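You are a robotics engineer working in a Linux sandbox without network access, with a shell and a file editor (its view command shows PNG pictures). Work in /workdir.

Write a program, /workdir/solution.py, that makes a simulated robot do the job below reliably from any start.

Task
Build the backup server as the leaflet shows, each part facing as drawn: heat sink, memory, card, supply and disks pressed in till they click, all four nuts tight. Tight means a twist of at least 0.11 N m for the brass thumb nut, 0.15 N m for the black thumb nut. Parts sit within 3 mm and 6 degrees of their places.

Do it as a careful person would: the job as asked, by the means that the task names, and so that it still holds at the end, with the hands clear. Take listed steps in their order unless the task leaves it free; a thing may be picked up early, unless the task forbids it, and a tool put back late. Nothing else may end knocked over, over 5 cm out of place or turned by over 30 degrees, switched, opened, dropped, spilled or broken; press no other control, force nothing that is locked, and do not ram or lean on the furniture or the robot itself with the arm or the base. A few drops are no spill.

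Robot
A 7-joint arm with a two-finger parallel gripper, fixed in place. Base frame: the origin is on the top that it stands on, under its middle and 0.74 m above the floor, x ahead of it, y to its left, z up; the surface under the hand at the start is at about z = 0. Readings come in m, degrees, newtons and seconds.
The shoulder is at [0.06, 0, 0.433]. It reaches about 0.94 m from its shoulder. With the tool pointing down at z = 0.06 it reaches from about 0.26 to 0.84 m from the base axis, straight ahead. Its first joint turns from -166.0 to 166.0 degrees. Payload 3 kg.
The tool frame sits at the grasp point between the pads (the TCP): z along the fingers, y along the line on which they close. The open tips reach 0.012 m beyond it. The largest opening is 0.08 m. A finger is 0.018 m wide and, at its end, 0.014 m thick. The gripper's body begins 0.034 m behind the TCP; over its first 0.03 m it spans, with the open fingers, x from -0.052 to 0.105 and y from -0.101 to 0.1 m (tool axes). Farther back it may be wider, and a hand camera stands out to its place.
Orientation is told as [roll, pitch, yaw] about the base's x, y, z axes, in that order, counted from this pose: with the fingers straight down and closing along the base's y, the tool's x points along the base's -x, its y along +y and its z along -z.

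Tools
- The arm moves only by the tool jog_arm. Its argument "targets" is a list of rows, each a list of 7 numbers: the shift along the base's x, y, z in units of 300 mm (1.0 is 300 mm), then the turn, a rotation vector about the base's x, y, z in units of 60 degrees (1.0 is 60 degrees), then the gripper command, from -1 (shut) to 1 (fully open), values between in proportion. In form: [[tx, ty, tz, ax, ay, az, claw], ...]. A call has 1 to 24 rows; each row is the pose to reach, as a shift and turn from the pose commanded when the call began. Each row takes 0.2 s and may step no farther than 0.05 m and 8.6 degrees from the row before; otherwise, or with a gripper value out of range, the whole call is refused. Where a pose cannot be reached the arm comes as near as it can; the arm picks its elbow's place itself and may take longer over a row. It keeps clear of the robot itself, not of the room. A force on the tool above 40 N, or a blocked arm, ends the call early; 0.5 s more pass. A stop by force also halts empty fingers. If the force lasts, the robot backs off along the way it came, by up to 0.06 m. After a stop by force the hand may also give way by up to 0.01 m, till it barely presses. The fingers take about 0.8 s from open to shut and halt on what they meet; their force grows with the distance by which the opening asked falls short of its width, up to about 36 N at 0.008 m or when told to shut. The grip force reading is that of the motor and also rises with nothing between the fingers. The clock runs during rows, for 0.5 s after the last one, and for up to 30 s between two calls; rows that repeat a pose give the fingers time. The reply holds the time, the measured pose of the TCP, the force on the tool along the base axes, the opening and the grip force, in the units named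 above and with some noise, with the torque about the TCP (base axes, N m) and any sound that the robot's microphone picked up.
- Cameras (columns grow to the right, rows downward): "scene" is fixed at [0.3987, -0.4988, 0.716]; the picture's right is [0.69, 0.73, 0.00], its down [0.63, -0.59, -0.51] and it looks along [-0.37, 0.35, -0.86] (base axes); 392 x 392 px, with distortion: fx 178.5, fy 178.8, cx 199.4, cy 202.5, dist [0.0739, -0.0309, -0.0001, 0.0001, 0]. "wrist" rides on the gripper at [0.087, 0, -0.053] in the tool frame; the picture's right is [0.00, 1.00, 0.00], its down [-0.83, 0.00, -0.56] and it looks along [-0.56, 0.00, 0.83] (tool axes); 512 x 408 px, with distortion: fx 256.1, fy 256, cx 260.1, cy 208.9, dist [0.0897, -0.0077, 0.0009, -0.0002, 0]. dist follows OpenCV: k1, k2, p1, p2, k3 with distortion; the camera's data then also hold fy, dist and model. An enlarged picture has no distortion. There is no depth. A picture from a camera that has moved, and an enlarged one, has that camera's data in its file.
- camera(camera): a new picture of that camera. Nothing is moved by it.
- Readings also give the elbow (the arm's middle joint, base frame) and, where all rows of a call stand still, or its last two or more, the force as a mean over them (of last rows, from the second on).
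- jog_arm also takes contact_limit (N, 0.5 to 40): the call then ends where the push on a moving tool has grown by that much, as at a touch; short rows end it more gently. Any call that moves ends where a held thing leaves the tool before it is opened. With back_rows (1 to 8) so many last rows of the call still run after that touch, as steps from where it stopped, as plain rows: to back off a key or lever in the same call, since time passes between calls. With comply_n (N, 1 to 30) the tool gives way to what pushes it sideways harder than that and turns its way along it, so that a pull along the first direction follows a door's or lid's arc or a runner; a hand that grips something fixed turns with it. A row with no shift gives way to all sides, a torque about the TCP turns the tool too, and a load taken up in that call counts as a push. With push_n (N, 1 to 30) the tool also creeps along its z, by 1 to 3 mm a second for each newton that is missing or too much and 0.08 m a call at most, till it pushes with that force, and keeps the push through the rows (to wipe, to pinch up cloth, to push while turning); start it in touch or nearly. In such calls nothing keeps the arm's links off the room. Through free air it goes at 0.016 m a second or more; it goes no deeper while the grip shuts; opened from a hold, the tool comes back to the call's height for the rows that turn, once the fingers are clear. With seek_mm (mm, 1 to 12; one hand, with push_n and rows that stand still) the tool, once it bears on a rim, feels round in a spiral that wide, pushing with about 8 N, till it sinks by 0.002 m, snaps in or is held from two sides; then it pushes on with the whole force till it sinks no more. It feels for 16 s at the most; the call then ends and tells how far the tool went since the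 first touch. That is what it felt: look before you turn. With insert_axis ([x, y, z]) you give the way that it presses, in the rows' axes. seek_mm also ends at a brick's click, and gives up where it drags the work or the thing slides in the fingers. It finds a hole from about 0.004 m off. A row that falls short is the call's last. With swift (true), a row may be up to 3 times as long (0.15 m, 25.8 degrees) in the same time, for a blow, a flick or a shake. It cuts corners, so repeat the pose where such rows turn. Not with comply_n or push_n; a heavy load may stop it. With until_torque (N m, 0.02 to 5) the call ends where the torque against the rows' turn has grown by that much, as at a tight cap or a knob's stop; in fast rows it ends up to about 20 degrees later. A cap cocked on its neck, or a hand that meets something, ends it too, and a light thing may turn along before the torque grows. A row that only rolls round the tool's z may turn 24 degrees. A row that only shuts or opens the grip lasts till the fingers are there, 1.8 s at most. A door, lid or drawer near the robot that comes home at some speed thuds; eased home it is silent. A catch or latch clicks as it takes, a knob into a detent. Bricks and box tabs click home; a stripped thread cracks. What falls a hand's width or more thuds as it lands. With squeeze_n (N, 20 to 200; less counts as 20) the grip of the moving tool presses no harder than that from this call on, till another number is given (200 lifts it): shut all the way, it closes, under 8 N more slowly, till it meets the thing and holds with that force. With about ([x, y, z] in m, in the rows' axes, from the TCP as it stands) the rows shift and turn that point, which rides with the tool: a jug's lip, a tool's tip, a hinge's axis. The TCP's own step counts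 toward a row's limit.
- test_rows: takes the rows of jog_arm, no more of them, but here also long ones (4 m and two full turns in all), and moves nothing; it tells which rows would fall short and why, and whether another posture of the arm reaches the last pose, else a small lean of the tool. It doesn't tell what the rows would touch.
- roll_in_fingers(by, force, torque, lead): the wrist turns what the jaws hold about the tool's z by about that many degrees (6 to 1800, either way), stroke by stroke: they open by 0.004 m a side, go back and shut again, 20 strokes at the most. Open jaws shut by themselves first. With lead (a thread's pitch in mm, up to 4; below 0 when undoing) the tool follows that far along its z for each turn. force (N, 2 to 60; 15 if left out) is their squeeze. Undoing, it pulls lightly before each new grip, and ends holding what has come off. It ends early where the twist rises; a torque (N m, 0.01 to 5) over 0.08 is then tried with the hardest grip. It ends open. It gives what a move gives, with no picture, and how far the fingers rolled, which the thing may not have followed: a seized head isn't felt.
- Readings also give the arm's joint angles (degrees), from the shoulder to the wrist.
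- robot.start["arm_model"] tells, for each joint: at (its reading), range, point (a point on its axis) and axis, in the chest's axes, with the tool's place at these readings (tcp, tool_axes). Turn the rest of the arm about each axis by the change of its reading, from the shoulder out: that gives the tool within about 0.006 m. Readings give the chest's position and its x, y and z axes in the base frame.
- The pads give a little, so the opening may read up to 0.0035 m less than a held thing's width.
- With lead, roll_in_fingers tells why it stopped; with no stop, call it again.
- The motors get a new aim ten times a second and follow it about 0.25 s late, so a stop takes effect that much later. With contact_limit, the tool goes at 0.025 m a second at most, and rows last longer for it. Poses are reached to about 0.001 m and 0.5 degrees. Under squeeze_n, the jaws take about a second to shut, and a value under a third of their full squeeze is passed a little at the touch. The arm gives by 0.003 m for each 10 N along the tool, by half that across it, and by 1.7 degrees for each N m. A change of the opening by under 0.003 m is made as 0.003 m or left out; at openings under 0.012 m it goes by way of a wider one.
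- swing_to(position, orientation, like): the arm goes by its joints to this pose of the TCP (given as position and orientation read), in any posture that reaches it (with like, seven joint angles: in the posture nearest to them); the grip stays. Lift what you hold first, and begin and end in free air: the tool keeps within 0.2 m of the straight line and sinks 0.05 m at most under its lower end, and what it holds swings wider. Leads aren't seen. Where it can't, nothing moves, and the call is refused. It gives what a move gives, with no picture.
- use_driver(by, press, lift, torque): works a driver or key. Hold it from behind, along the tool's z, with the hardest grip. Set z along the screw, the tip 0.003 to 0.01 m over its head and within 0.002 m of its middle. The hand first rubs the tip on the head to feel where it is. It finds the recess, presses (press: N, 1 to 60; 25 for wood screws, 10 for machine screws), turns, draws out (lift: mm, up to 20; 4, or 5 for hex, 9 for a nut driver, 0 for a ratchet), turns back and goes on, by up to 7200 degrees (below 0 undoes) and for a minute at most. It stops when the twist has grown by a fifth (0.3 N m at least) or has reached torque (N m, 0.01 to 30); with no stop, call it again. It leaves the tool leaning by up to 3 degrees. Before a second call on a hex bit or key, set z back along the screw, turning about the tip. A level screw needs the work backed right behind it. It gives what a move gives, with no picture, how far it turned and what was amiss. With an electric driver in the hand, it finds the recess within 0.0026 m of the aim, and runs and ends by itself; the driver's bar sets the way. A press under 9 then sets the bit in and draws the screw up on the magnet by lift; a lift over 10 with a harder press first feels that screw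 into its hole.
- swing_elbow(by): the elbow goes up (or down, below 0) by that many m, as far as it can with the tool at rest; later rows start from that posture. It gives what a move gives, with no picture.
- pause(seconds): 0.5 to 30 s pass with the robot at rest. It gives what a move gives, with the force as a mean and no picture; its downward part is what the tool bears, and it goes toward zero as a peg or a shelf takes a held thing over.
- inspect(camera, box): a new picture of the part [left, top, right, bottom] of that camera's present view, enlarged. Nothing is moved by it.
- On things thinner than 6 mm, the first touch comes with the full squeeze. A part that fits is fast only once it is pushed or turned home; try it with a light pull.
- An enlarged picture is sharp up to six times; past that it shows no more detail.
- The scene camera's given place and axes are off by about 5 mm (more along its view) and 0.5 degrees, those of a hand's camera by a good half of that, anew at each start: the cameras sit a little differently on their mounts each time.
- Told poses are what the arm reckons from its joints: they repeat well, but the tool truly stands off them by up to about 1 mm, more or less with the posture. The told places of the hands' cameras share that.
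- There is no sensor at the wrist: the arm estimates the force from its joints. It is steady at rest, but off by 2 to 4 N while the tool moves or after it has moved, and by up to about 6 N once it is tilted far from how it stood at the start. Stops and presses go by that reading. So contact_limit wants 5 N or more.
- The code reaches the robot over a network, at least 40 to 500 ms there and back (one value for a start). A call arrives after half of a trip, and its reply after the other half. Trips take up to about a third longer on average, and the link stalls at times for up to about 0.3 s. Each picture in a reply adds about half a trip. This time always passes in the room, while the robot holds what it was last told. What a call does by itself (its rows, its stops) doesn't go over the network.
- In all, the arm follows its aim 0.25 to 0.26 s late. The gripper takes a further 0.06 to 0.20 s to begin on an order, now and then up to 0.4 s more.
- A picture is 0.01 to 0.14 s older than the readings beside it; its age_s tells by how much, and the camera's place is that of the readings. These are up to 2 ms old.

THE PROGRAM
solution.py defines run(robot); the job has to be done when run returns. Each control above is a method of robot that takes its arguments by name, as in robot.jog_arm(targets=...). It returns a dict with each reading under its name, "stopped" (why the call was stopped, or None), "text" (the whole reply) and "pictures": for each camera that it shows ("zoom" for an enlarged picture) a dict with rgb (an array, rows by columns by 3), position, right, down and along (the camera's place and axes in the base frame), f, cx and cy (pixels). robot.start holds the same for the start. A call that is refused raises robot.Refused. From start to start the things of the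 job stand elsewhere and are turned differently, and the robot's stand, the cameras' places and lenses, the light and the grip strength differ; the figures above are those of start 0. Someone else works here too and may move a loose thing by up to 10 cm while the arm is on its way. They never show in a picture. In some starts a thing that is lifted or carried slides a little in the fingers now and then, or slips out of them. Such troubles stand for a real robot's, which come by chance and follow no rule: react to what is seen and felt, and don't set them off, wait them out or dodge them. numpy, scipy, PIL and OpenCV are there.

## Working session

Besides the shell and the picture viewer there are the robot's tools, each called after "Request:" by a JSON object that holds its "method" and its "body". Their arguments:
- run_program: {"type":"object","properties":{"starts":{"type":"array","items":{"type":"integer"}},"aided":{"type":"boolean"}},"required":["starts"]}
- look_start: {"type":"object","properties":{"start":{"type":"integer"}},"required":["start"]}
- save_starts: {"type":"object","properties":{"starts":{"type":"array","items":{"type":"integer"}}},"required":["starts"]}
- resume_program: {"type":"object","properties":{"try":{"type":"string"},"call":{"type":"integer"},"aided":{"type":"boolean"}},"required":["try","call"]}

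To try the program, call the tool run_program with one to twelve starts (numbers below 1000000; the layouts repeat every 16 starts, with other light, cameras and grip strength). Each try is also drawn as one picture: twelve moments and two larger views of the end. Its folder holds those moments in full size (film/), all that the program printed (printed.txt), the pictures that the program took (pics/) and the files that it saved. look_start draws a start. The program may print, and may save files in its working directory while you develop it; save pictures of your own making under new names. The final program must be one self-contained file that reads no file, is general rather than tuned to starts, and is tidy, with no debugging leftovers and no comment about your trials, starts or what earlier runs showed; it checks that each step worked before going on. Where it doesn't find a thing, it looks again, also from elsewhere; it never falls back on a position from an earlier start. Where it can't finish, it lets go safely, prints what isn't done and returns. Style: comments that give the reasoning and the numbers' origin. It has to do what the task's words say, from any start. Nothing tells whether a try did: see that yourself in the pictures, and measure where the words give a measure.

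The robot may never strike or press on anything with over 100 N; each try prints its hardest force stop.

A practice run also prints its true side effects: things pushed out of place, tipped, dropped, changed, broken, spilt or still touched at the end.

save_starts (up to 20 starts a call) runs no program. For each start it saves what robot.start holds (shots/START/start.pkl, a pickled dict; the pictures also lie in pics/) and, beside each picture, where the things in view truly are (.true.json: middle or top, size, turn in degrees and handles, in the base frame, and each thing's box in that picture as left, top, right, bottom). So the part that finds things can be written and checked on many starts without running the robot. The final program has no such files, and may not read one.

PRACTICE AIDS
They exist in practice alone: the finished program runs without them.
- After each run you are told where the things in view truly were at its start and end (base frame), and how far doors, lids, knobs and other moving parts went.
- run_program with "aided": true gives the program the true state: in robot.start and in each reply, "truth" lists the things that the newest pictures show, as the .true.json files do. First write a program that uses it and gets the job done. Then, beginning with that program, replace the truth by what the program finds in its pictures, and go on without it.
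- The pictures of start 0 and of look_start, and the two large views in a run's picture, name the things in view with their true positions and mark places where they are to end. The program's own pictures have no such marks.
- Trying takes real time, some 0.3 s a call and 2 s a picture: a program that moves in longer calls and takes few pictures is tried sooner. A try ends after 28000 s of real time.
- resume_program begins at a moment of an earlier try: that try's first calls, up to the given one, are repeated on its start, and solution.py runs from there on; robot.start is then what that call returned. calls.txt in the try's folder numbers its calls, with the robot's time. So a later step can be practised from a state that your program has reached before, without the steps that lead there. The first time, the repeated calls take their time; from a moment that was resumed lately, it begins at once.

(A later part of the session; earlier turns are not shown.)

```bash
cd /workdir && cat src/30_vision.py | sed -n 1,330p
```

```text
# ---------------------------------------------------------------------------------------------------------------------
# Seeing: shapes, pictures, and fitting the one to the other
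# ---------------------------------------------------------------------------------------------------------------------

def block(x, y, z, colour=None, is_round=False):
    """A solid in millimetres. Each of x, y, z is a (low, high) pair, or a size about zero."""
    spans = np.array([s if isinstance(s, tuple) else (-s / 2, s / 2) for s in (x, y, z)], float) * MM
    return spans.mean(1), abs(spans[:, 1] - spans[:, 0]) / 2, is_round, colour


def about(middle, size):
    return middle - size / 2, middle + size / 2


def rod(x, y, diameter, z, colour=None):
    return block(about(x, diameter), about(y, diameter), z, colour, True)


def loop(corners):
    """The closed chain of line segments through these points."""
    corners = np.asarray(corners, float)
    return np.stack([corners, np.roll(corners, -1, 0)], 1)


def ring(centre, diameter, axis=2, sides=40, phase=0):
    """A circle or regular polygon drawn on a face, in millimetres."""
    spoke = np.eye(3)[(axis + 1) % 3] * diameter / 2
    return loop((np.array(centre) + rot(axis, phase + np.arange(sides) * 360 / sides) @ spoke) * MM)


def frame(x, y, z):
    """A rectangle drawn on a level face, in millimetres."""
    centre, half = block(x, y, (z, z))[:2]
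    return loop(centre + half * [[1, 1, 0], [-1, 1, 0], [-1, -1, 0], [1, -1, 0]])


class Shape:
    """Blocks and upright rods, with lines drawn on them."""

    CORNERS = np.array(list(itertools.product((-1, 1), repeat=3)))
    EDGES = np.array([(a, b) for a, b in itertools.combinations(CORNERS, 2) if abs(a - b).sum() == 2])

    def __init__(self, solids, lines=()):
        self.centres, self.halves, self.is_round = (np.array([s[i] for s in solids]) for i in range(3))
        self.colours = [s[3] for s in solids]
        lines = list(lines)
        for centre, half, is_round, colour in solids:
            if colour and is_round:
                lines += [ring((centre + end * half * Z) / MM, 2 * half[0] / MM) for end in (-1, 1)]
            elif colour:  # a solid without a colour only hides what is behind it
                lines.append(centre + half * self.EDGES)
        self.lines = np.concatenate(lines + [np.zeros((0, 2, 3))])
        self.low, self.high = (self.centres - self.halves).min(0), (self.centres + self.halves).max(0)
        self.middle, self.radius = (self.low + self.high) / 2, norm(self.high - self.low) / 2
        self.corners = self.middle + (self.high - self.low) / 2 * self.CORNERS

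    def extent(self, direction):
        """How far the shape reaches against and along a direction."""
        square, round_ = self.halves @ abs(direction), self.halves[:, ::2] @ [norm(direction[:2]), abs(direction[2])]
        reach = np.where(self.is_round, round_, square)
        return (self.centres @ direction - reach).min(), (self.centres @ direction + reach).max()

    def outline(self, eye):
        """All line segments, with the flanks of the rods as seen from this point."""
        seen = self.is_round & np.array([bool(c) for c in self.colours])
        centres, halves = self.centres[seen], self.halves[seen]
        away = (eye - centres) * [1, 1, 0]
        spread = np.degrees(np.arccos(np.minimum(halves[:, 0] / np.maximum(norm(away), 1e-6), 1)))
        flanks = [centres + np.einsum("nij,nj->ni", rot(2, side * spread), unit(away)) * halves[:, :1]
                  for side in (1, -1)]
        return np.concatenate([self.lines] + [np.stack([f - halves * Z, f + halves * Z], 1) for f in flanks])

    def hides(self, eye, points, grown=-0.00015):
        """Which points lie behind a solid, seen from the eye (both in this shape's frame)."""
        halves = np.maximum(self.halves + grown, 0)
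        start, way = eye - self.centres, (points - eye)[:, None] + 1e-12
        first, second = (-halves - start) / way, (halves - start) / way
        enter, leave = np.minimum(first, second), np.maximum(first, second)
        a, b = (way[..., :2] ** 2).sum(2), (way[..., :2] * start[:, :2]).sum(2)
        chord = np.sqrt(np.maximum(b * b - a * ((start[:, :2] ** 2).sum(1) - halves[:, 0] ** 2), 0))
        enter = np.maximum(enter.max(2), np.where(self.is_round, (-b - chord) / a, 0))
        leave = np.minimum(leave.min(2), np.where(self.is_round, (-b + chord) / a, 1))
        return (enter < np.minimum(leave, 1)).any(1)


def spaced(lines, spacing):
    """Evenly spaced places along line segments: the segment's index and the share of its length."""
    lengths = norm(lines[:, 1] - lines[:, 0]) + 1e-9
    ends = np.cumsum(lengths)
    places = np.arange(spacing / 2, ends[-1], spacing)
    index = np.searchsorted(ends, places)
    return index, 1 - (ends[index] - places) / lengths[index]


def along(lines, index, share):
    way = lines[index, 1] - lines[index, 0]
    return lines[index, 0] + share[:, None] * way, unit(way)


# Hue (degrees), saturation and brightness of each material, as seen against the table's own grey in varied light.
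ANY_HUE, DIRECTIONS = (-180, 180), 8
COLOURS = {"brass": ((34, 50), (0.4, 1), (0.3, 9)), "yellow": ((44, 54), (0.4, 1), (0.5, 9)),
           "orange": ((14, 27), (0.55, 1), (0.4, 9)), "copper": ((12, 30), (0.5, 1), (0.15, 9)),
           "red": ((-14, 5), (0.35, 1), (0.2, 9)), "green": ((130, 180), (0.25, 1), (0.1, 1)),
           "blue": ((219, 232), (0.5, 1), (0.35, 9)), "black": (ANY_HUE, (0, 0.3), (0, 0.5)),
           "graphite": (ANY_HUE, (0, 0.3), (0, 0.72)), "dark": (ANY_HUE, (0, 0.2), (0, 0.45)), "grey": (ANY_HUE, (0, 0.17), (0.15, 1.2)),
           "steel": (ANY_HUE, (0, 0.2), (0.2, 9)), "pale": (ANY_HUE, (0, 0.18), (0.65, 9)), "tin": (ANY_HUE, (0, 0.24), (0.4, 9)),
           "mat": ((203, 219), (0.25, 0.65), (0.3, 1.3)), "ground": (ANY_HUE, (0, 0.15), (0.5, 9))}
LAYERS = {colour: DIRECTIONS + i for i, colour in enumerate(COLOURS)}


def within(values, limits, softness):
    return np.clip(1 + np.minimum(values - limits[0], limits[1] - values) / softness, 0, 1)


def table_grey(views):
    """The table fills most of the brighter, colourless part of the pictures."""
    pixels = np.concatenate([view.rgb[::6, ::6].reshape(-1, 3) for view in views]).astype(float)
    light = pixels.mean(1)
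    tint = pixels.std(1) / (light + 5)
    bright = light >= np.median(light)
    return np.median(pixels[bright & (tint <= np.percentile(tint[bright], 70))], 0)


class View:
    """A picture without distortion. `screens` lists (shape, pose) pairs that may stand in front of things."""

    def __init__(self, picture, mount, screens=(), white=None):
        axes = Rotation.from_matrix(np.array([picture[name] for name in ("right", "down", "along")]).T).as_matrix()
        self.told = Pose(picture["position"], axes)
        self.camera = self.told @ mount
        self.f, self.centre = picture["f"], np.array([picture["cx"], picture["cy"]]) - 0.2
        self.rgb = picture["rgb"]
        self.size = np.array(self.rgb.shape[1::-1])
        self.screens, self.white, self.maps = list(screens), white, {}
        # The tensor sums squared slopes over the colours.
        du, dv = (cv2.Scharr(self.tone(), -1, *order) / 32 for order in ((1, 0), (0, 1)))
        self.tensor = np.stack([(du * du).sum(2), (du * dv).sum(2), (dv * dv).sum(2)], 2)
        grain = np.sqrt(np.percentile(self.tensor[..., 0] + self.tensor[..., 2], 30))
        self.faint = 0.004 + 2 * grain  # an edge of this slope counts half

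    def tone(self):
        """The smoothed picture, to a power that lifts the edges between the many dark faces."""
        return cv2.GaussianBlur(((self.rgb.astype(np.float32) + 8) / 263) ** 0.6, (0, 0), 0.7)

    def project(self, points):
        local = (points - self.camera.t) @ self.camera.R
        return local[..., :2] / np.maximum(local[..., 2:], 0.01) * self.f + self.centre

    def shows(self, pixels, margin=3):
        return ((pixels >= margin) & (pixels <= self.size - 1 - margin)).all(-1)

    def slope(self, tensor, normals):
        """The picture's slope across an edge with this normal, less what runs the other way."""
        u, v = normals[..., 0], normals[..., 1]
        across = tensor[..., 0] * u * u + 2 * tensor[..., 1] * u * v + tensor[..., 2] * v * v
        return np.sqrt(np.maximum(across - 4 * (tensor[..., 0] + tensor[..., 2] - across), 0))

    def strength(self, slope):
        return slope ** 2 / (slope ** 2 + self.faint ** 2)

    def clues(self, cell):
        """Maps of how much each edge direction and each plain colour shows within about a cell (pixels) of a place."""
        if not self.maps:
            angles = np.arange(DIRECTIONS) * np.pi / DIRECTIONS
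            edges = [self.strength(self.slope(self.tensor, np.array([-np.sin(a), np.cos(a)], np.float32)) / 2)
                     for a in angles]
            plain = 1 - 0.5 * self.strength(np.sqrt(self.tensor[..., 0] + self.tensor[..., 2]) / 3)
            balanced = cv2.GaussianBlur(((self.rgb + 4.0) / (self.white + 4)).astype(np.float32), (0, 0), 0.7)
            hue, saturation, brightness = cv2.split(cv2.cvtColor(balanced, cv2.COLOR_RGB2HSV))
            colours = [plain * within(wrap(hue - sum(h) / 2) + sum(h) / 2, h, 6) * within(saturation, s, 0.12)
                       * within(brightness, b, 0.15) for h, s, b in COLOURS.values()]
            colours[-1] = np.maximum(*colours[-2:])  # a mat is ground too
            self.maps[1] = (np.stack(edges + colours, 2) * 255).astype(np.uint8)
        cell = int(round(1.4 ** round(math.log(max(cell, 1), 1.4))))  # few sizes, so that the maps can be kept
        if cell not in self.maps:
            pooled = cv2.dilate(self.maps[1], np.ones((cell // 2 * 2 + 1,) * 2, np.uint8))
            self.maps[cell] = np.ascontiguousarray(pooled[::cell // 3 + 1, ::cell // 3 + 1])
        return self.maps[cell], cell // 3 + 1

    def play_down(self, screens):
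        """Weakens the edges of known things in the maps, so that a search goes by what is new."""
        maps = self.clues(1)[0]
        known, covered = np.zeros((*maps.shape[:2], DIRECTIONS), np.uint8), np.zeros(maps.shape[:2], np.uint8)
        for shape, pose in screens:
            if not len(shape.lines):  # the fingers, the robot's plate and the leaflet: whatever shows on them is known
                for corners in shape.centres[:, None] + shape.halves[:, None] * Shape.CORNERS:
                    cv2.fillConvexPoly(covered, cv2.convexHull(self.project(pose @ corners).astype(np.int32)), 1)
            else:
                points, tangents = along(*self.edge_samples(shape, pose, 3000))
                u, v = np.rint(self.project(pose @ points)).astype(int).T
                normals = self.normals(pose @ points, tangents @ pose.R.T)
                layer = np.rint(np.arctan2(-normals[:, 0], normals[:, 1]) / np.pi * DIRECTIONS).astype(int)
                for turn in (-1, 0, 1):
                    known[v, u, (layer + turn) % DIRECTIONS] = 1
        known |= covered[..., None]
        reach = int(1.5 + 0.001 * self.f / self.camera.t[2])  # the known poses are good to about 1 mm
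        maps[..., :DIRECTIONS] //= 1 + 2 * cv2.dilate(known, np.ones((2 * reach + 1,) * 2, np.uint8))
        self.maps = {1: maps}

    def segments(self):
        """The straight edges that have not been played down, each as the rays to its two ends."""
        tone, found = self.tone(), [np.zeros((0, 1, 4))]
        for plane in (1.3 * tone.mean(2), 0.5 + tone[..., 0] - tone[..., 1:].mean(2)):  # by brightness and by colour
            found.append(cv2.createLineSegmentDetector().detect(np.clip(255 * plane, 0, 255).astype(np.uint8))[0])
        ends = np.concatenate([lines for lines in found if lines is not None]).reshape(-1, 2, 2)
        way = ends[:, 1] - ends[:, 0]
        layer = np.rint(np.arctan2(way[:, 1], way[:, 0]) / np.pi * DIRECTIONS).astype(int) % DIRECTIONS
        probes = np.clip(np.rint(np.linspace(ends[:, 0], ends[:, 1], 9)).astype(int), 0, self.size - 1)
        ends = ends[(self.clues(1)[0][probes[..., 1], probes[..., 0], layer].mean(0) > 90) & (norm(way) > 14)]
        return np.pad((ends - self.centre) / self.f, ((0, 0), (0, 0), (0, 1)), constant_values=1) @ self.camera.R.T

    def in_sight(self, shape, pose, points):
        """Which points of a placed shape this picture shows."""
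        seen = self.shows(self.project(pose @ points))
        seen[seen] = ~shape.hides(pose.inv @ self.camera.t, points[seen])
        for screen, place in self.screens:
            if screen is not shape or norm(place.t - pose.t) > 0.006:
                seen[seen] = ~screen.hides(place.inv @ self.camera.t, (place.inv @ pose) @ points[seen])
        return seen

    def cover(self, shape, pose):
        """The share of a shape's edges that is neither out of the picture nor behind something else."""
        points = along(shape.lines, *spaced(shape.lines, norm(shape.lines[:, 1] - shape.lines[:, 0]).sum() / 300))[0]
        return self.in_sight(shape, pose, points).sum() / max((~shape.hides(pose.inv @ self.camera.t, points)).sum(), 1)

    def edge_samples(self, shape, pose, count):
        """About so many places on the shape's edges that are in sight, as `spaced` gives them, and the lines."""
        lines = shape.outline(pose.inv @ self.camera.t)
        pixel = norm(pose @ shape.middle - self.camera.t) / self.f
        index, share = spaced(lines, max(3 * pixel, norm(lines[:, 1] - lines[:, 0]).sum() / (8 * count)))
        points, tangents = along(lines, index, share)
        # An edge that points at the camera is too short in the picture to tell anything.
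        seen = abs((unit(points - pose.inv @ self.camera.t) * tangents).sum(1)) < 0.96
        seen[seen] = self.in_sight(shape, pose, points[seen])
        chosen = np.flatnonzero(seen)
        chosen = chosen[np.linspace(0, len(chosen) - 1, min(count, len(chosen))).astype(int)]
        return lines, index[chosen], share[chosen]

    def normals(self, points, tangents):
        way = unit(self.project(points + tangents * 1e-4) - self.project(points))
        return np.stack([-way[..., 1], way[..., 0]], -1)

    def nearest_edges(self, pixels, normals, reach):
        """For each half pixel within reach along each normal: the offset and strength of the nearest edge."""
        offsets = np.arange(-2 * reach, 2 * reach + 1) / 2
        probes = (pixels[:, None] + normals[:, None] * offsets[:, None]).astype(np.float32)
        slope = self.slope(cv2.remap(self.tensor, probes, None, cv2.INTER_CUBIC), normals[:, None])
        before, after = np.roll(slope, 1, 1), np.roll(slope, -1, 1)
        peak = (slope > before) & (slope >= after) & (slope > 0.4 * self.faint)
        peak[:, [0, -1]] = False
        exact = offsets + 0.25 * (after - before) / np.maximum(2 * slope - before - after, 1e-9)
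        column = np.arange(len(offsets))
        left = np.maximum.accumulate(np.where(peak, column, -999), 1)
        right = np.minimum.accumulate(np.where(peak, column, 999)[:, ::-1], 1)[:, ::-1]
        nearest = np.clip(np.where(column - left <= right - column, left, right), 0, column[-1])
        return (np.take_along_axis(np.where(peak, exact, 999), nearest, 1),
                np.take_along_axis(self.strength(slope) * peak, nearest, 1))


def edges_in_space(views):
    """The ends of straight edges, wherever pictures from two places may show the same one. The longest come first."""
    found, lengths = [np.zeros((0, 2, 3))], [np.zeros(0)]
    for (eye, rays), (other_eye, other_rays) in itertools.combinations([(v.camera.t, v.segments()) for v in views], 2):
        if norm(other_eye - eye) > 0.03:
            # Each segment spans a plane with its camera. Two planes meet in a line, on which the rays mark the ends.
            planes, others = unit(np.cross(rays[:, 0], rays[:, 1]))[:, None], unit(np.cross(other_rays[:, 0], other_rays[:, 1]))[None]
            ends = np.concatenate([start + r * ((n @ (stop - start))[..., None] / (r * n[:, :, None]).sum(3))[..., None]
                                   for start, stop, r, n in ((eye, other_eye, rays[:, None], others),
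                                                             (other_eye, eye, other_rays[None], planes))], 2)
            marks = ((ends - ends[:, :, :1]) * unit(ends[:, :, 1:2] - ends[:, :, :1])).sum(3)
            shared = marks[..., 1::2].min(2) - marks[..., ::2].max(2)
            good = ((shared > np.maximum(0.4 * np.ptp(marks, axis=2), 0.01)) & (norm(np.cross(planes, others)) > 0.07)
                    & (abs(ends[..., 2] - 0.07) < 0.075).all(2))
            found.append(np.take_along_axis(ends[good], np.argsort(marks[good])[:, [0, 3], None], 1))
            lengths.append(shared[good])
    return np.concatenate(found)[np.argsort(-np.concatenate(lengths))]


def boxes_on(edges, half):
    """Middles and axes for all ways in which a box can have an edge on one of these, with a corner at either end."""
    edges = np.concatenate([edges, edges[:, ::-1]])
    way = edges[:, 1] - edges[:, 0]
    level = unit(np.cross(Z, way) + 1e-9)
    frames = np.stack([unit(way), level, np.cross(unit(way), level)], 2)[:, None] @ rot(0, np.arange(0, 360, 8))
    middles, turns = [], []
    for corner, axis in itertools.product(Shape.CORNERS, range(3)):
        own = -corner[axis] * np.eye(3)[[axis, axis - 2, axis - 1]] * [[1], [1], [-corner[axis]]]
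        fitting = (0.3 * 2 * half[axis] < norm(way)) & (norm(way) < 2 * half[axis] + 0.006)
        turns.append((frames[fitting] @ own).reshape(-1, 3, 3))
        middles.append(np.repeat(edges[fitting, 0], frames.shape[1], 0) - turns[-1] @ (corner * half))
    return np.concatenate(middles), np.concatenate(turns)


def nudged(pose, pivot, change):
    """A pose shifted (m) and turned (degrees) along and about the axes of a pivot, which is given in its frame."""
    return pose @ pivot @ Pose(change[:3], turn_by(change[3:])) @ pivot.inv


def fit(shape, guess, views, spread, pivot=None, count=400):
    """The pose near a guess at which a shape's edges lie on the pictures' edges, and the share of them that do.

    `spread` tells how far the guess may be off (one sigma): mm along and degrees about the pivot's axes.
    """
    spread = np.array(spread, float) * [MM, MM, MM, 1, 1, 1]
    pivot = pivot or Pose(shape.middle)
    random = np.random.default_rng(0)
    change, share = np.zeros(6), 0.0  # in units of the spread
    for scatter, tries, widths in ((1, 600, (4, 3, 2, 1.5, 1)), (0.2, 60, (2, 1.5, 1, 0.8)), (0, 1, (1, 0.8, 0.8))):
        pose = nudged(guess, pivot, change * spread)
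        steps = [nudged(guess, pivot, (change + 0.01 * e) * spread) for e in np.eye(6)]
        samples = []
        for view in views:
            points, tangents = along(*view.edge_samples(shape, pose, count // len(views)))
            if len(points):
                pixels, normals = view.project(pose @ points), view.normals(pose @ points, tangents @ pose.R.T)
                rates = np.stack([((view.project(p @ points) - pixels) * normals).sum(1) / 0.01 for p in steps], 1)
                samples.append((view, pixels, normals, rates))
        if sum(len(s[1]) for s in samples) < 12:
            return guess, 0.0
        rates = np.concatenate([s[3] for s in samples])
        reach = int(np.clip(3 * scatter * np.percentile(norm(rates), 80), 0, 70)) + 4
        offset, strength = map(np.concatenate, zip(*(v.nearest_edges(p, n, reach) for v, p, n, _ in samples)))
        row = np.arange(len(rates))
        products = (rates[:, :, None] * rates[:, None]).reshape(-1, 36)
        # The few short edges across a long part tell as much about its place as the many along it.
        balance = np.concatenate([(n @ np.linalg.inv(n.T @ n / len(n) + 0.1 * np.eye(2)) * n).sum(1) for _, _, n, _ in samples])

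        def match(moves, width):
            expected = moves @ rates.T
```

```bash
cd /workdir && cat dev/mk.sh dev/debug.py dev/full.py dev/p_mixed.py dev/st.sh dev/sub.py; ls; ls runs | tail -15
```

```text
#!/bin/bash
# usage: mk.sh program.py [run folder] [checkpoint] ; builds a development solution.py
cd /workdir; cat src/*.py dev/debug.py > solution.py
if [ -n "$2" ]; then echo "STATE = $(cat runs/$2/cp_$3.txt)" >> solution.py; grep -o "'calls': [0-9]*" runs/$2/cp_$3.txt; else echo "STATE = None" >> solution.py; fi
cat $1 >> solution.py; (cd /tmp; python3 /workdir/solution.py) && echo built


import pickle, time, base64, zlib, re
np.set_printoptions(suppress=True, linewidth=220, precision=2)
_log = open("log.txt", "a")
def LOG(*a):
    print(*[("%.2f" % x if isinstance(x, float) else x) for x in a], file=_log, flush=True)
_shots = [0]; _calls = [0]
_shoot = Scene.shoot; _truth = [None]
def _fixtures(scene):
    return [(next((k.name for k in HOLDERS if HOLDERS[k] is t.kind), None) or (2000 * t.kind.hull.halves[0, :2]).tolist(), t.pose.t.tolist(), t.pose.R.tolist()) for t in scene.fixtures]
def _shoot_saved(self, box):
    view = _shoot(self, box); _shots[0] += 1
    state = dict(rgb=cv2.imencode(".png", view.rgb)[1], told=(view.told.t, view.told.R), f=view.f, centre=view.centre, mount=(self.mount.t, self.mount.R), white=self.white,
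                 tool=(self.arm.pose.t, self.arm.pose.R), width=self.arm.width, things=[(t.kind.name, t.pose.t, t.pose.R) for t in self.things], fixtures=_fixtures(self), truth=_truth[0])
    view.name = "v%03d" % _shots[0]
    pickle.dump(state, open(view.name + ".pkl", "wb"))
    return view
Scene.shoot = _shoot_saved
_trace = open("trace.txt", "a")
class Counted:
    def __init__(self, robot):
        self._robot = robot; self.start = robot.start; self.Refused = robot.Refused
    def __getattr__(self, name):
        def call(**k):
            _calls[0] += 1
            short = {a: b for a, b in k.items() if a not in ("targets", "position", "orientation", "like", "camera")}
            try:
                r = getattr(self._robot, name)(**k)
            except self._robot.Refused as e:
                _calls[0] -= 1; print("--", name, {a: np.round(b, 3).tolist() for a, b in k.items() if a != "targets"}, "REFUSED", e, file=_trace, flush=True); raise
            text = [l for l in r["text"].split("\n") if l and not re.match(r"(time_s|position|orientation|ft_force|wrist_torque|width|grasp_force|joint angles|elbow|chest)", l)]
            if name == "inspect": _truth[0] = r.get("truth"); print(_calls[0], "v%03d" % (_shots[0] + 1), file=_trace, flush=True)
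            elif "position" in r: print(_calls[0], name, len(k.get("targets", [])), short, "t", r["time_s"], np.array(r["position"]) * 1000, r["orientation"], "F", r["ft_force"], "T", r["wrist_torque"], "w", r["width"], r["grasp_force"], ("q %s" % np.round(r["joint angles"]).astype(int)), "|", " / ".join(text).replace("joints allow a turn about the tool's z of", "roll"), file=_trace, flush=True)
            else: print(_calls[0], name, " / ".join(text)[:300], file=_trace, flush=True)
            return r
        return call
_KIND = {k.name: k for k in KINDS + [CHASSIS, LEAFLET]}
def checkpoint(scene, name, builder=None):
    P = lambda p: (p.t.tolist(), p.R.tolist())
    arm = scene.arm
    state = dict(calls=_calls[0], shots=_shots[0], mount=P(scene.mount), white=list(map(float, scene.white)), camera=P(scene.camera), aim=P(arm.aim), opening=arm.opening,
                 lens={k: (np.array(v).tolist() if k != "rgb" else v.shape) for k, v in scene.lens.items() if k in ("rgb", "f", "cx", "cy", "dist")},
                 things=[(t.kind.name, P(t.pose), t.fitted) for t in scene.things], leaflet=P(scene.leaflet.pose), fixtures=_fixtures(scene),
                 bench=builder and builder.bench and P(builder.bench), steps=builder and [scene.things.index(s.thing) for s in builder.steps if s.thing])
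    open("cp_%s.txt" % name, "w").write(repr(state)); LOG("== checkpoint", name, _calls[0], "cpu", time.process_time(), "t", arm.reply["time_s"], "MB", __import__("resource").getrusage(0).ru_maxrss // 1024)
def restore(robot, state):
    _calls[0], _shots[0] = state["calls"], state["shots"]
    if "position" not in robot.start: robot.start = robot.pause(seconds=0.5)
    arm = Arm(robot); arm.opening = state["opening"]; arm.aim = Pose(*state["aim"])
    scene = Scene.__new__(Scene); scene.arm = arm; scene.lens = dict(state["lens"]); scene.lens["rgb"] = np.zeros(state["lens"]["rgb"], np.uint8)
    scene.camera, scene.mount, scene.white = Pose(*state["camera"]), Pose(*state["mount"]), np.array(state["white"])
    scene.things, scene.sketches, scene.lost, scene.seats = [], {}, [], []
    scene.fixtures = [Thing(HOLDERS[_KIND[k]] if isinstance(k, str) else fixture(*k, (0, 8)), Pose(t, R)) for k, t, R in state.get('fixtures', [])]
    for name, pose, fitted in state["things"]:
        scene.things.append(Thing(_KIND[name], Pose(*pose))); scene.things[-1].fitted = fitted
    scene.chassis = scene.things[0]; scene.leaflet = Thing(LEAFLET, Pose(*state["leaflet"]))
    return scene
STOP = 99
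_run, _do, _steps = run, Builder.do, leaflet_steps()
leaflet_steps = lambda: _steps
def _do_saved(self, step):
    i = _steps.index(step)
    if step.done: return
    if i >= STOP: raise Trouble("STOP")
    if i == 0 and not STATE: checkpoint(self.scene, "s", self)
    if STATE and self.bench is None and STATE.get("bench"): self.bench = Pose(*STATE["bench"])
    _do(self, step); checkpoint(self.scene, str(i), self)
Builder.do = _do_saved
def run(robot):
    global Scene
    robot = Counted(robot)
    if STATE:
        scene = restore(robot, STATE); survey = scene.survey
        for step, i in zip(_steps, STATE.get("steps") or []): step.thing, step.done = scene.things[i], True
        scene.set_up = lambda: None
        scene.survey = lambda *a: setattr(scene, "survey", survey)
        Scene = lambda arm: scene
    _run(robot)
# practice only: lets parts go on purpose to try the recovery
import traceback
ATTEMPTS = 9
_plan = dict(rows=None, armed=False)
_run_rows, _swing, _pick = Arm.run_rows, Arm.swing, Handler.pick
def _drop(arm, poses):
    _plan["rows"] = None; wide = min(arm.width + 0.014, 0.08)
    _run_rows(arm, poses + [poses[-1]] * 2, [0] * max(len(poses) - 3, 0) + [wide] * (min(len(poses), 3) + 2))
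    LOG("DROP", _calls[0], arm.pose.t / MM)
    arm.set_opening(0); arm.has_lost_load = True
    raise Trouble("forced drop")
def _rows(self, poses, openings=None, **options):
    if _plan["armed"] and _plan["b"].held: _plan["armed"] = False; _plan["rows"] = _plan["n"]
    if _plan["rows"] is not None:
        if options or openings: _plan["rows"] = None
        elif _plan["rows"] <= len(poses): _drop(self, poses[:max(_plan["rows"], 1)])
        else: _plan["rows"] -= len(poses)
    return _run_rows(self, poses, openings, **options)
def _swing2(self, goal):
    if _plan["rows"] is not None and _plan["r"].random() < 0.6:
        _swing(self, self.q + (goal - self.q) * _plan["r"].uniform(0.1, 0.9)); _drop(self, [self.aim])
    return _swing(self, goal)
Arm.run_rows, Arm.swing = _rows, _swing2
_find = Scene.find_again
def _find2(self, kind, seats):
    _find(self, kind, seats)
    if _plan.pop("shove", False):
        for t in self.loose(kind):
            if t.views and t.pose.tilt > 45: t.attempts = 3; LOG("FORCED SHOVE")
Scene.find_again = _find2
def run(robot):
    seed = int(robot.start["pictures"]["scene"]["rgb"].sum()); r = np.random.default_rng(seed)
    robot = Counted(robot); scene = Scene(Arm(robot)); b = Builder(scene); steps = b.steps; _plan.update(b=b, r=r)
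    scene.set_up(); scene.survey(); checkpoint(scene, "s", b)
    out = []
    for i in range(20):
        if i == 4 and not steps[3].done or i > 17 and not steps[17].done or i and not steps[0].done: continue
        _plan.update(rows=None, shove=r.random() < 0.5, armed=r.random() < (0.08 if i in (0, 8) else 0.17), n=int(r.uniform(4, 14) if r.random() < 0.35 else r.uniform(14, 34)))
        t0 = scene.arm.reply["time_s"]; LOG("STEP", i, steps[i].kind.name, _plan["armed"], _plan["n"])
        try: b.do(steps[i])
        except Exception as e:
            LOG("FAILED", i, traceback.format_exc()[-700:] if not isinstance(e, Trouble) else e)
            _plan.update(rows=None, armed=False)
            try: b.give_up()
            except Exception: LOG(traceback.format_exc()[-500:]); break
        out.append("%d%s%d" % (i, "+" if steps[i].done else "-", scene.arm.reply["time_s"] - t0)); checkpoint(scene, str(i), b)
        if sum("-" in o for o in out) > 1: break
    else: LOG("REVIEW", [s.kind.name for s in review(scene, [s for s in steps if s.done])])
    print(" ".join(out))
_print = print
def print(*a, **k):
    if k or a and str(a[0])[:1] == "0": _print(*a, **k)
#!/bin/bash
# usage: st.sh run step [width] : the log of one step
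cd /workdir; awk -v s="$2" '$1=="STEP"{p=($2==s)} p' runs/$1/log.txt | grep -vE "^swing|^    " | sed -E 's/(examine \[[^]]*\]) ([a-z ]+) \[[^]]*\]/\1 \2/; s/ +/ /g' | cut -c1-${3:-120}
def sub(p,*pairs):
    p='/workdir/'+p; s=open(p).read()
    for a,b in pairs:
        assert s.count(a)==1,(p,a,s.count(a))
        s=s.replace(a,b)
    open(p,'w').write(s)
def between(p,a,b,new):
    p='/workdir/'+p; s=open(p).read(); assert s.count(a)==1,(a,s.count(a))
    i=s.index(a); j=s.index(b,i) if b else len(s)
    open(p,'w').write(s[:i]+new+s[j:])
dev
pics
runs
shots
solution.py
src
src_033
src_034
src_036
src_038
src_039
start0
038_start3
038_start5
038_start6
039_start18
039_start19
039_start20
039_start21
039_start22
039_start23
039_start25
039_start26
039_start27
039_start28
039_start30
039_start31
```

```bash
cd /workdir && for r in 20 23; do for s in 18 19; do echo "== $r step $s"; awk -v s="$s" '$1=="STEP"{p=($2==s)} p' runs/039_start$r/log.txt | grep -E "^    0 |turning|  nut|TROUBLE" | awk '{ if ($1=="0") { t=($0 ~ /torque/)?"T":(($0 ~ /None/)?"":"S"); printf "%s%s ", $2, t } else print "\n" $0 }' | sed -E 's/ +/ /g' | cut -c1-400; done; done; ls runs/039_start20; tail -30 runs/039_start23/printed.txt | cut -c1-250
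```

```text
== 20 step 18

turning 3.55 cost 1.47 lean 40 yaw -31 room 52

 nut v188 0.66 [0.09 0.43 5.13]
105 104 74T 104 104 104 104 104 56T 51T 86T 87T 104 48T 96T 
 nut v190 0.66 [0.08 0.41 1.54]

TROUBLE 1360 the black thumb nut is not down on its seat yet

turning 3.42 cost 2.21 lean 44 yaw -16 room 44

 nut v192 0.67 [-0.01 0.34 1.87]
44T 88 88 88 88 68T 88 88T 88 88 14T 18T 28T 29T 3T 
 nut v194 0.65 [-0.05 0.32 -0.33]
== 20 step 19

turning 4.54 cost 0.87 lean 4 yaw -16 room 60

 nut v200 0.79 [-0.39 0.36 6.19]
120 120 120 120 120 120 120 120 120 120 120 120 120 120 120 120 
 nut v202 0.76 [-0.39 0.33 0.9 ]
120 120 30T 24T 24T 25T 27T 4T 
 nut v204 0.79 [-0.43 0.32 0.21]
== 23 step 18

turning 3.55 cost 1.07 lean -16 yaw 149 room 42

TROUBLE 2531 found no clear way to [ 0.201 -0.069 0.194]

turning 3.47 cost 2.21 lean 44 yaw -31 room 56

 nut v390 0.67 [-0.03 0.52 5.72]
65T 112 74T 58T 112 61T 70T 98T 
 nut v392 0.67 [0.12 0.53 3.84]

TROUBLE 2594 the black thumb nut is not down on its seat yet

turning 3.64 cost 2.21 lean 44 yaw -31 room 56

 nut v394 0.69 [0.04 0.56 3.86]
112 101T 113 112 112T 95T 65T 70T 112 78T 112 112T 
 nut v396 0.68 [-0.06 0.59 0.53]
== 23 step 19

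TROUBLE 2709 the black thumb nut is no longer where it was

turning 4.55 cost 0.87 lean 4 yaw -1 room 60

 nut v415 0.79 [0.84 0.08 5.28]
120 120 120 120 120 120 120 120 120 120 19T 120 121 121 120 120 
 nut v417 0.78 [0.86 0.05 0.35]
120 120 107T 16T 18T 18T 19T 17T 
 nut v419 0.83 [ 0.8 0.04 -0.51]
calls.txt
cp_0.txt
cp_1.txt
cp_10.txt
cp_11.txt
cp_12.txt
cp_13.txt
cp_14.txt
cp_15.txt
cp_16.txt
cp_17.txt
cp_18.txt
cp_19.txt
cp_2.txt
cp_3.txt
cp_4.txt
cp_5.txt
cp_6.txt
cp_7.txt
cp_8.txt
cp_9.txt
cp_s.txt
film
film.png
log.txt
pics
printed.txt
solution.py
trace.txt
v001.pkl
v002.pkl
v003.pkl
v004.pkl
v005.pkl
v006.pkl
v007.pkl
v008.pkl
v009.pkl
v010.pkl
v011.pkl
v012.pkl
v013.pkl
v014.pkl
v015.pkl
v016.pkl
v017.pkl
v018.pkl
v019.pkl
v020.pkl
v021.pkl
v022.pkl
v023.pkl
v024.pkl
v025.pkl
v026.pkl
v027.pkl
v028.pkl
v029.pkl
v030.pkl
v031.pkl
v032.pkl
v033.pkl
v034.pkl
v035.pkl
v036.pkl
v037.pkl
v038.pkl
v039.pkl
v040.pkl
v041.pkl
v042.pkl
v043.pkl
v044.pkl
v045.pkl
v046.pkl
v047.pkl
v048.pkl
v049.pkl
v050.pkl
v051.pkl
v052.pkl
v053.pkl
v054.pkl
v055.pkl
v056.pkl
v057.pkl
v058.pkl
v059.pkl
v060.pkl
v061.pkl
v062.pkl
v063.pkl
v064.pkl
v065.pkl
v066.pkl
v067.pkl
v068.pkl
v069.pkl
v070.pkl
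v071.pkl
v072.pkl
v073.pkl
v074.pkl
v075.pkl
v076.pkl
v077.pkl
v078.pkl
v079.pkl
v080.pkl
v081.pkl
v082.pkl
v083.pkl
v084.pkl
v085.pkl
v086.pkl
v087.pkl
v088.pkl
v089.pkl
v090.pkl
v091.pkl
v092.pkl
v093.pkl
v094.pkl
v095.pkl
v096.pkl
v097.pkl
v098.pkl
v099.pkl
v100.pkl
v101.pkl
v102.pkl
v103.pkl
v104.pkl
v105.pkl
v106.pkl
v107.pkl
v108.pkl
v109.pkl
v110.pkl
v111.pkl
v112.pkl
v113.pkl
v114.pkl
v115.pkl
v116.pkl
v117.pkl
v118.pkl
v119.pkl
v120.pkl
v121.pkl
v122.pkl
v123.pkl
v124.pkl
v125.pkl
v126.pkl
v127.pkl
v128.pkl
v129.pkl
v130.pkl
v131.pkl
v132.pkl
v133.pkl
v134.pkl
v135.pkl
v136.pkl
v137.pkl
v138.pkl
v139.pkl
v140.pkl
v141.pkl
v142.pkl
v143.pkl
v144.pkl
v145.pkl
v146.pkl
v147.pkl
v148.pkl
v149.pkl
v150.pkl
v151.pkl
v152.pkl
v153.pkl
v154.pkl
v155.pkl
v156.pkl
v157.pkl
v158.pkl
v159.pkl
v160.pkl
v161.pkl
v162.pkl
v163.pkl
v164.pkl
v165.pkl
v166.pkl
v167.pkl
v168.pkl
v169.pkl
v170.pkl
v171.pkl
v172.pkl
v173.pkl
v174.pkl
v175.pkl
v176.pkl
v177.pkl
v178.pkl
v179.pkl
v180.pkl
v181.pkl
v182.pkl
v183.pkl
v184.pkl
v185.pkl
v186.pkl
v187.pkl
v188.pkl
v189.pkl
v190.pkl
v191.pkl
v192.pkl
v193.pkl
v194.pkl
v195.pkl
v196.pkl
v197.pkl
v198.pkl
v199.pkl
v200.pkl
v201.pkl
v202.pkl
v203.pkl
v204.pkl
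v205.pkl
v206.pkl
v207.pkl
v208.pkl
v209.pkl
v210.pkl
v211.pkl
v212.pkl
v213.pkl
v214.pkl
v215.pkl
v216.pkl
v217.pkl
v218.pkl
v219.pkl
v220.pkl
v221.pkl
v222.pkl
v223.pkl
0+40 1+369 2+376 3+45 4+106 5+147 6-157 7+46 8+50 9+361 10+357 11+205 12+116 13+177 14+43 15+138 16+333 17+260 18+429 19+334
```

```bash
cd /workdir && grep -n "until_torque" runs/039_start23/trace.txt | sed -n '/^26[0-3]/p' | head -30 | cut -c1-420; grep -n "until_torque" runs/039_start23/trace.txt | awk -F: '{print $2}' | awk '{print $1}' | tr '\n' ' ' | cut -c1-900; ls runs/039_start23 | grep -v "^v[0-9]\|cp_"; sed -n 1,5p runs/039_start23/calls.txt | cut -c1-200
```

```text
261:261 jog_arm 7 {'until_torque': 0.27} t 407.6 [198.7 148.9  41.7] [-0.4, 35.9, -15.8] F [1.2, 2.1, 1.8] T [0.06, 0.06, 0.14] w 0.0171 34.0 q [-19  44  27 162 -26  13  49] | roll: [130.0, -290.0]
263:263 jog_arm 7 {'until_torque': 0.27} t 413.0 [198.4 148.8  41.7] [-0.1, 36.1, -15.6] F [0.2, 0.6, 0.1] T [0.14, 0.12, 0.04] w 0.0168 33.8 q [-19  44  27 162 -25  13  48] | roll: [130.0, -290.0]
199 201 203 205 207 209 211 213 215 217 219 221 223 225 227 229 239 241 243 245 247 249 251 253 255 257 259 261 263 265 267 269 281 283 285 287 289 291 293 295 297 299 301 303 305 415 417 419 421 423 425 427 429 431 433 435 437 439 441 443 445 455 457 459 461 463 465 467 469 2574 2576 2578 2580 2582 2584 2586 2588 2640 2642 2644 2646 2648 2650 2652 2654 2656 2658 2660 2662 2773 2775 2777 2779 2781 2783 2785 2787 2789 2791 2793 2795 2797 2799 2801 2803 2813 2815 2817 2819 2821 2823 2825 2827 
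calls.txt
film
film.png
log.txt
pics
printed.txt
solution.py
trace.txt
1 2.3 s jog_arm
2 2.5 s test_rows
3 3.8 s jog_arm
4 3.9 s test_rows
5 6.8 s jog_arm
```

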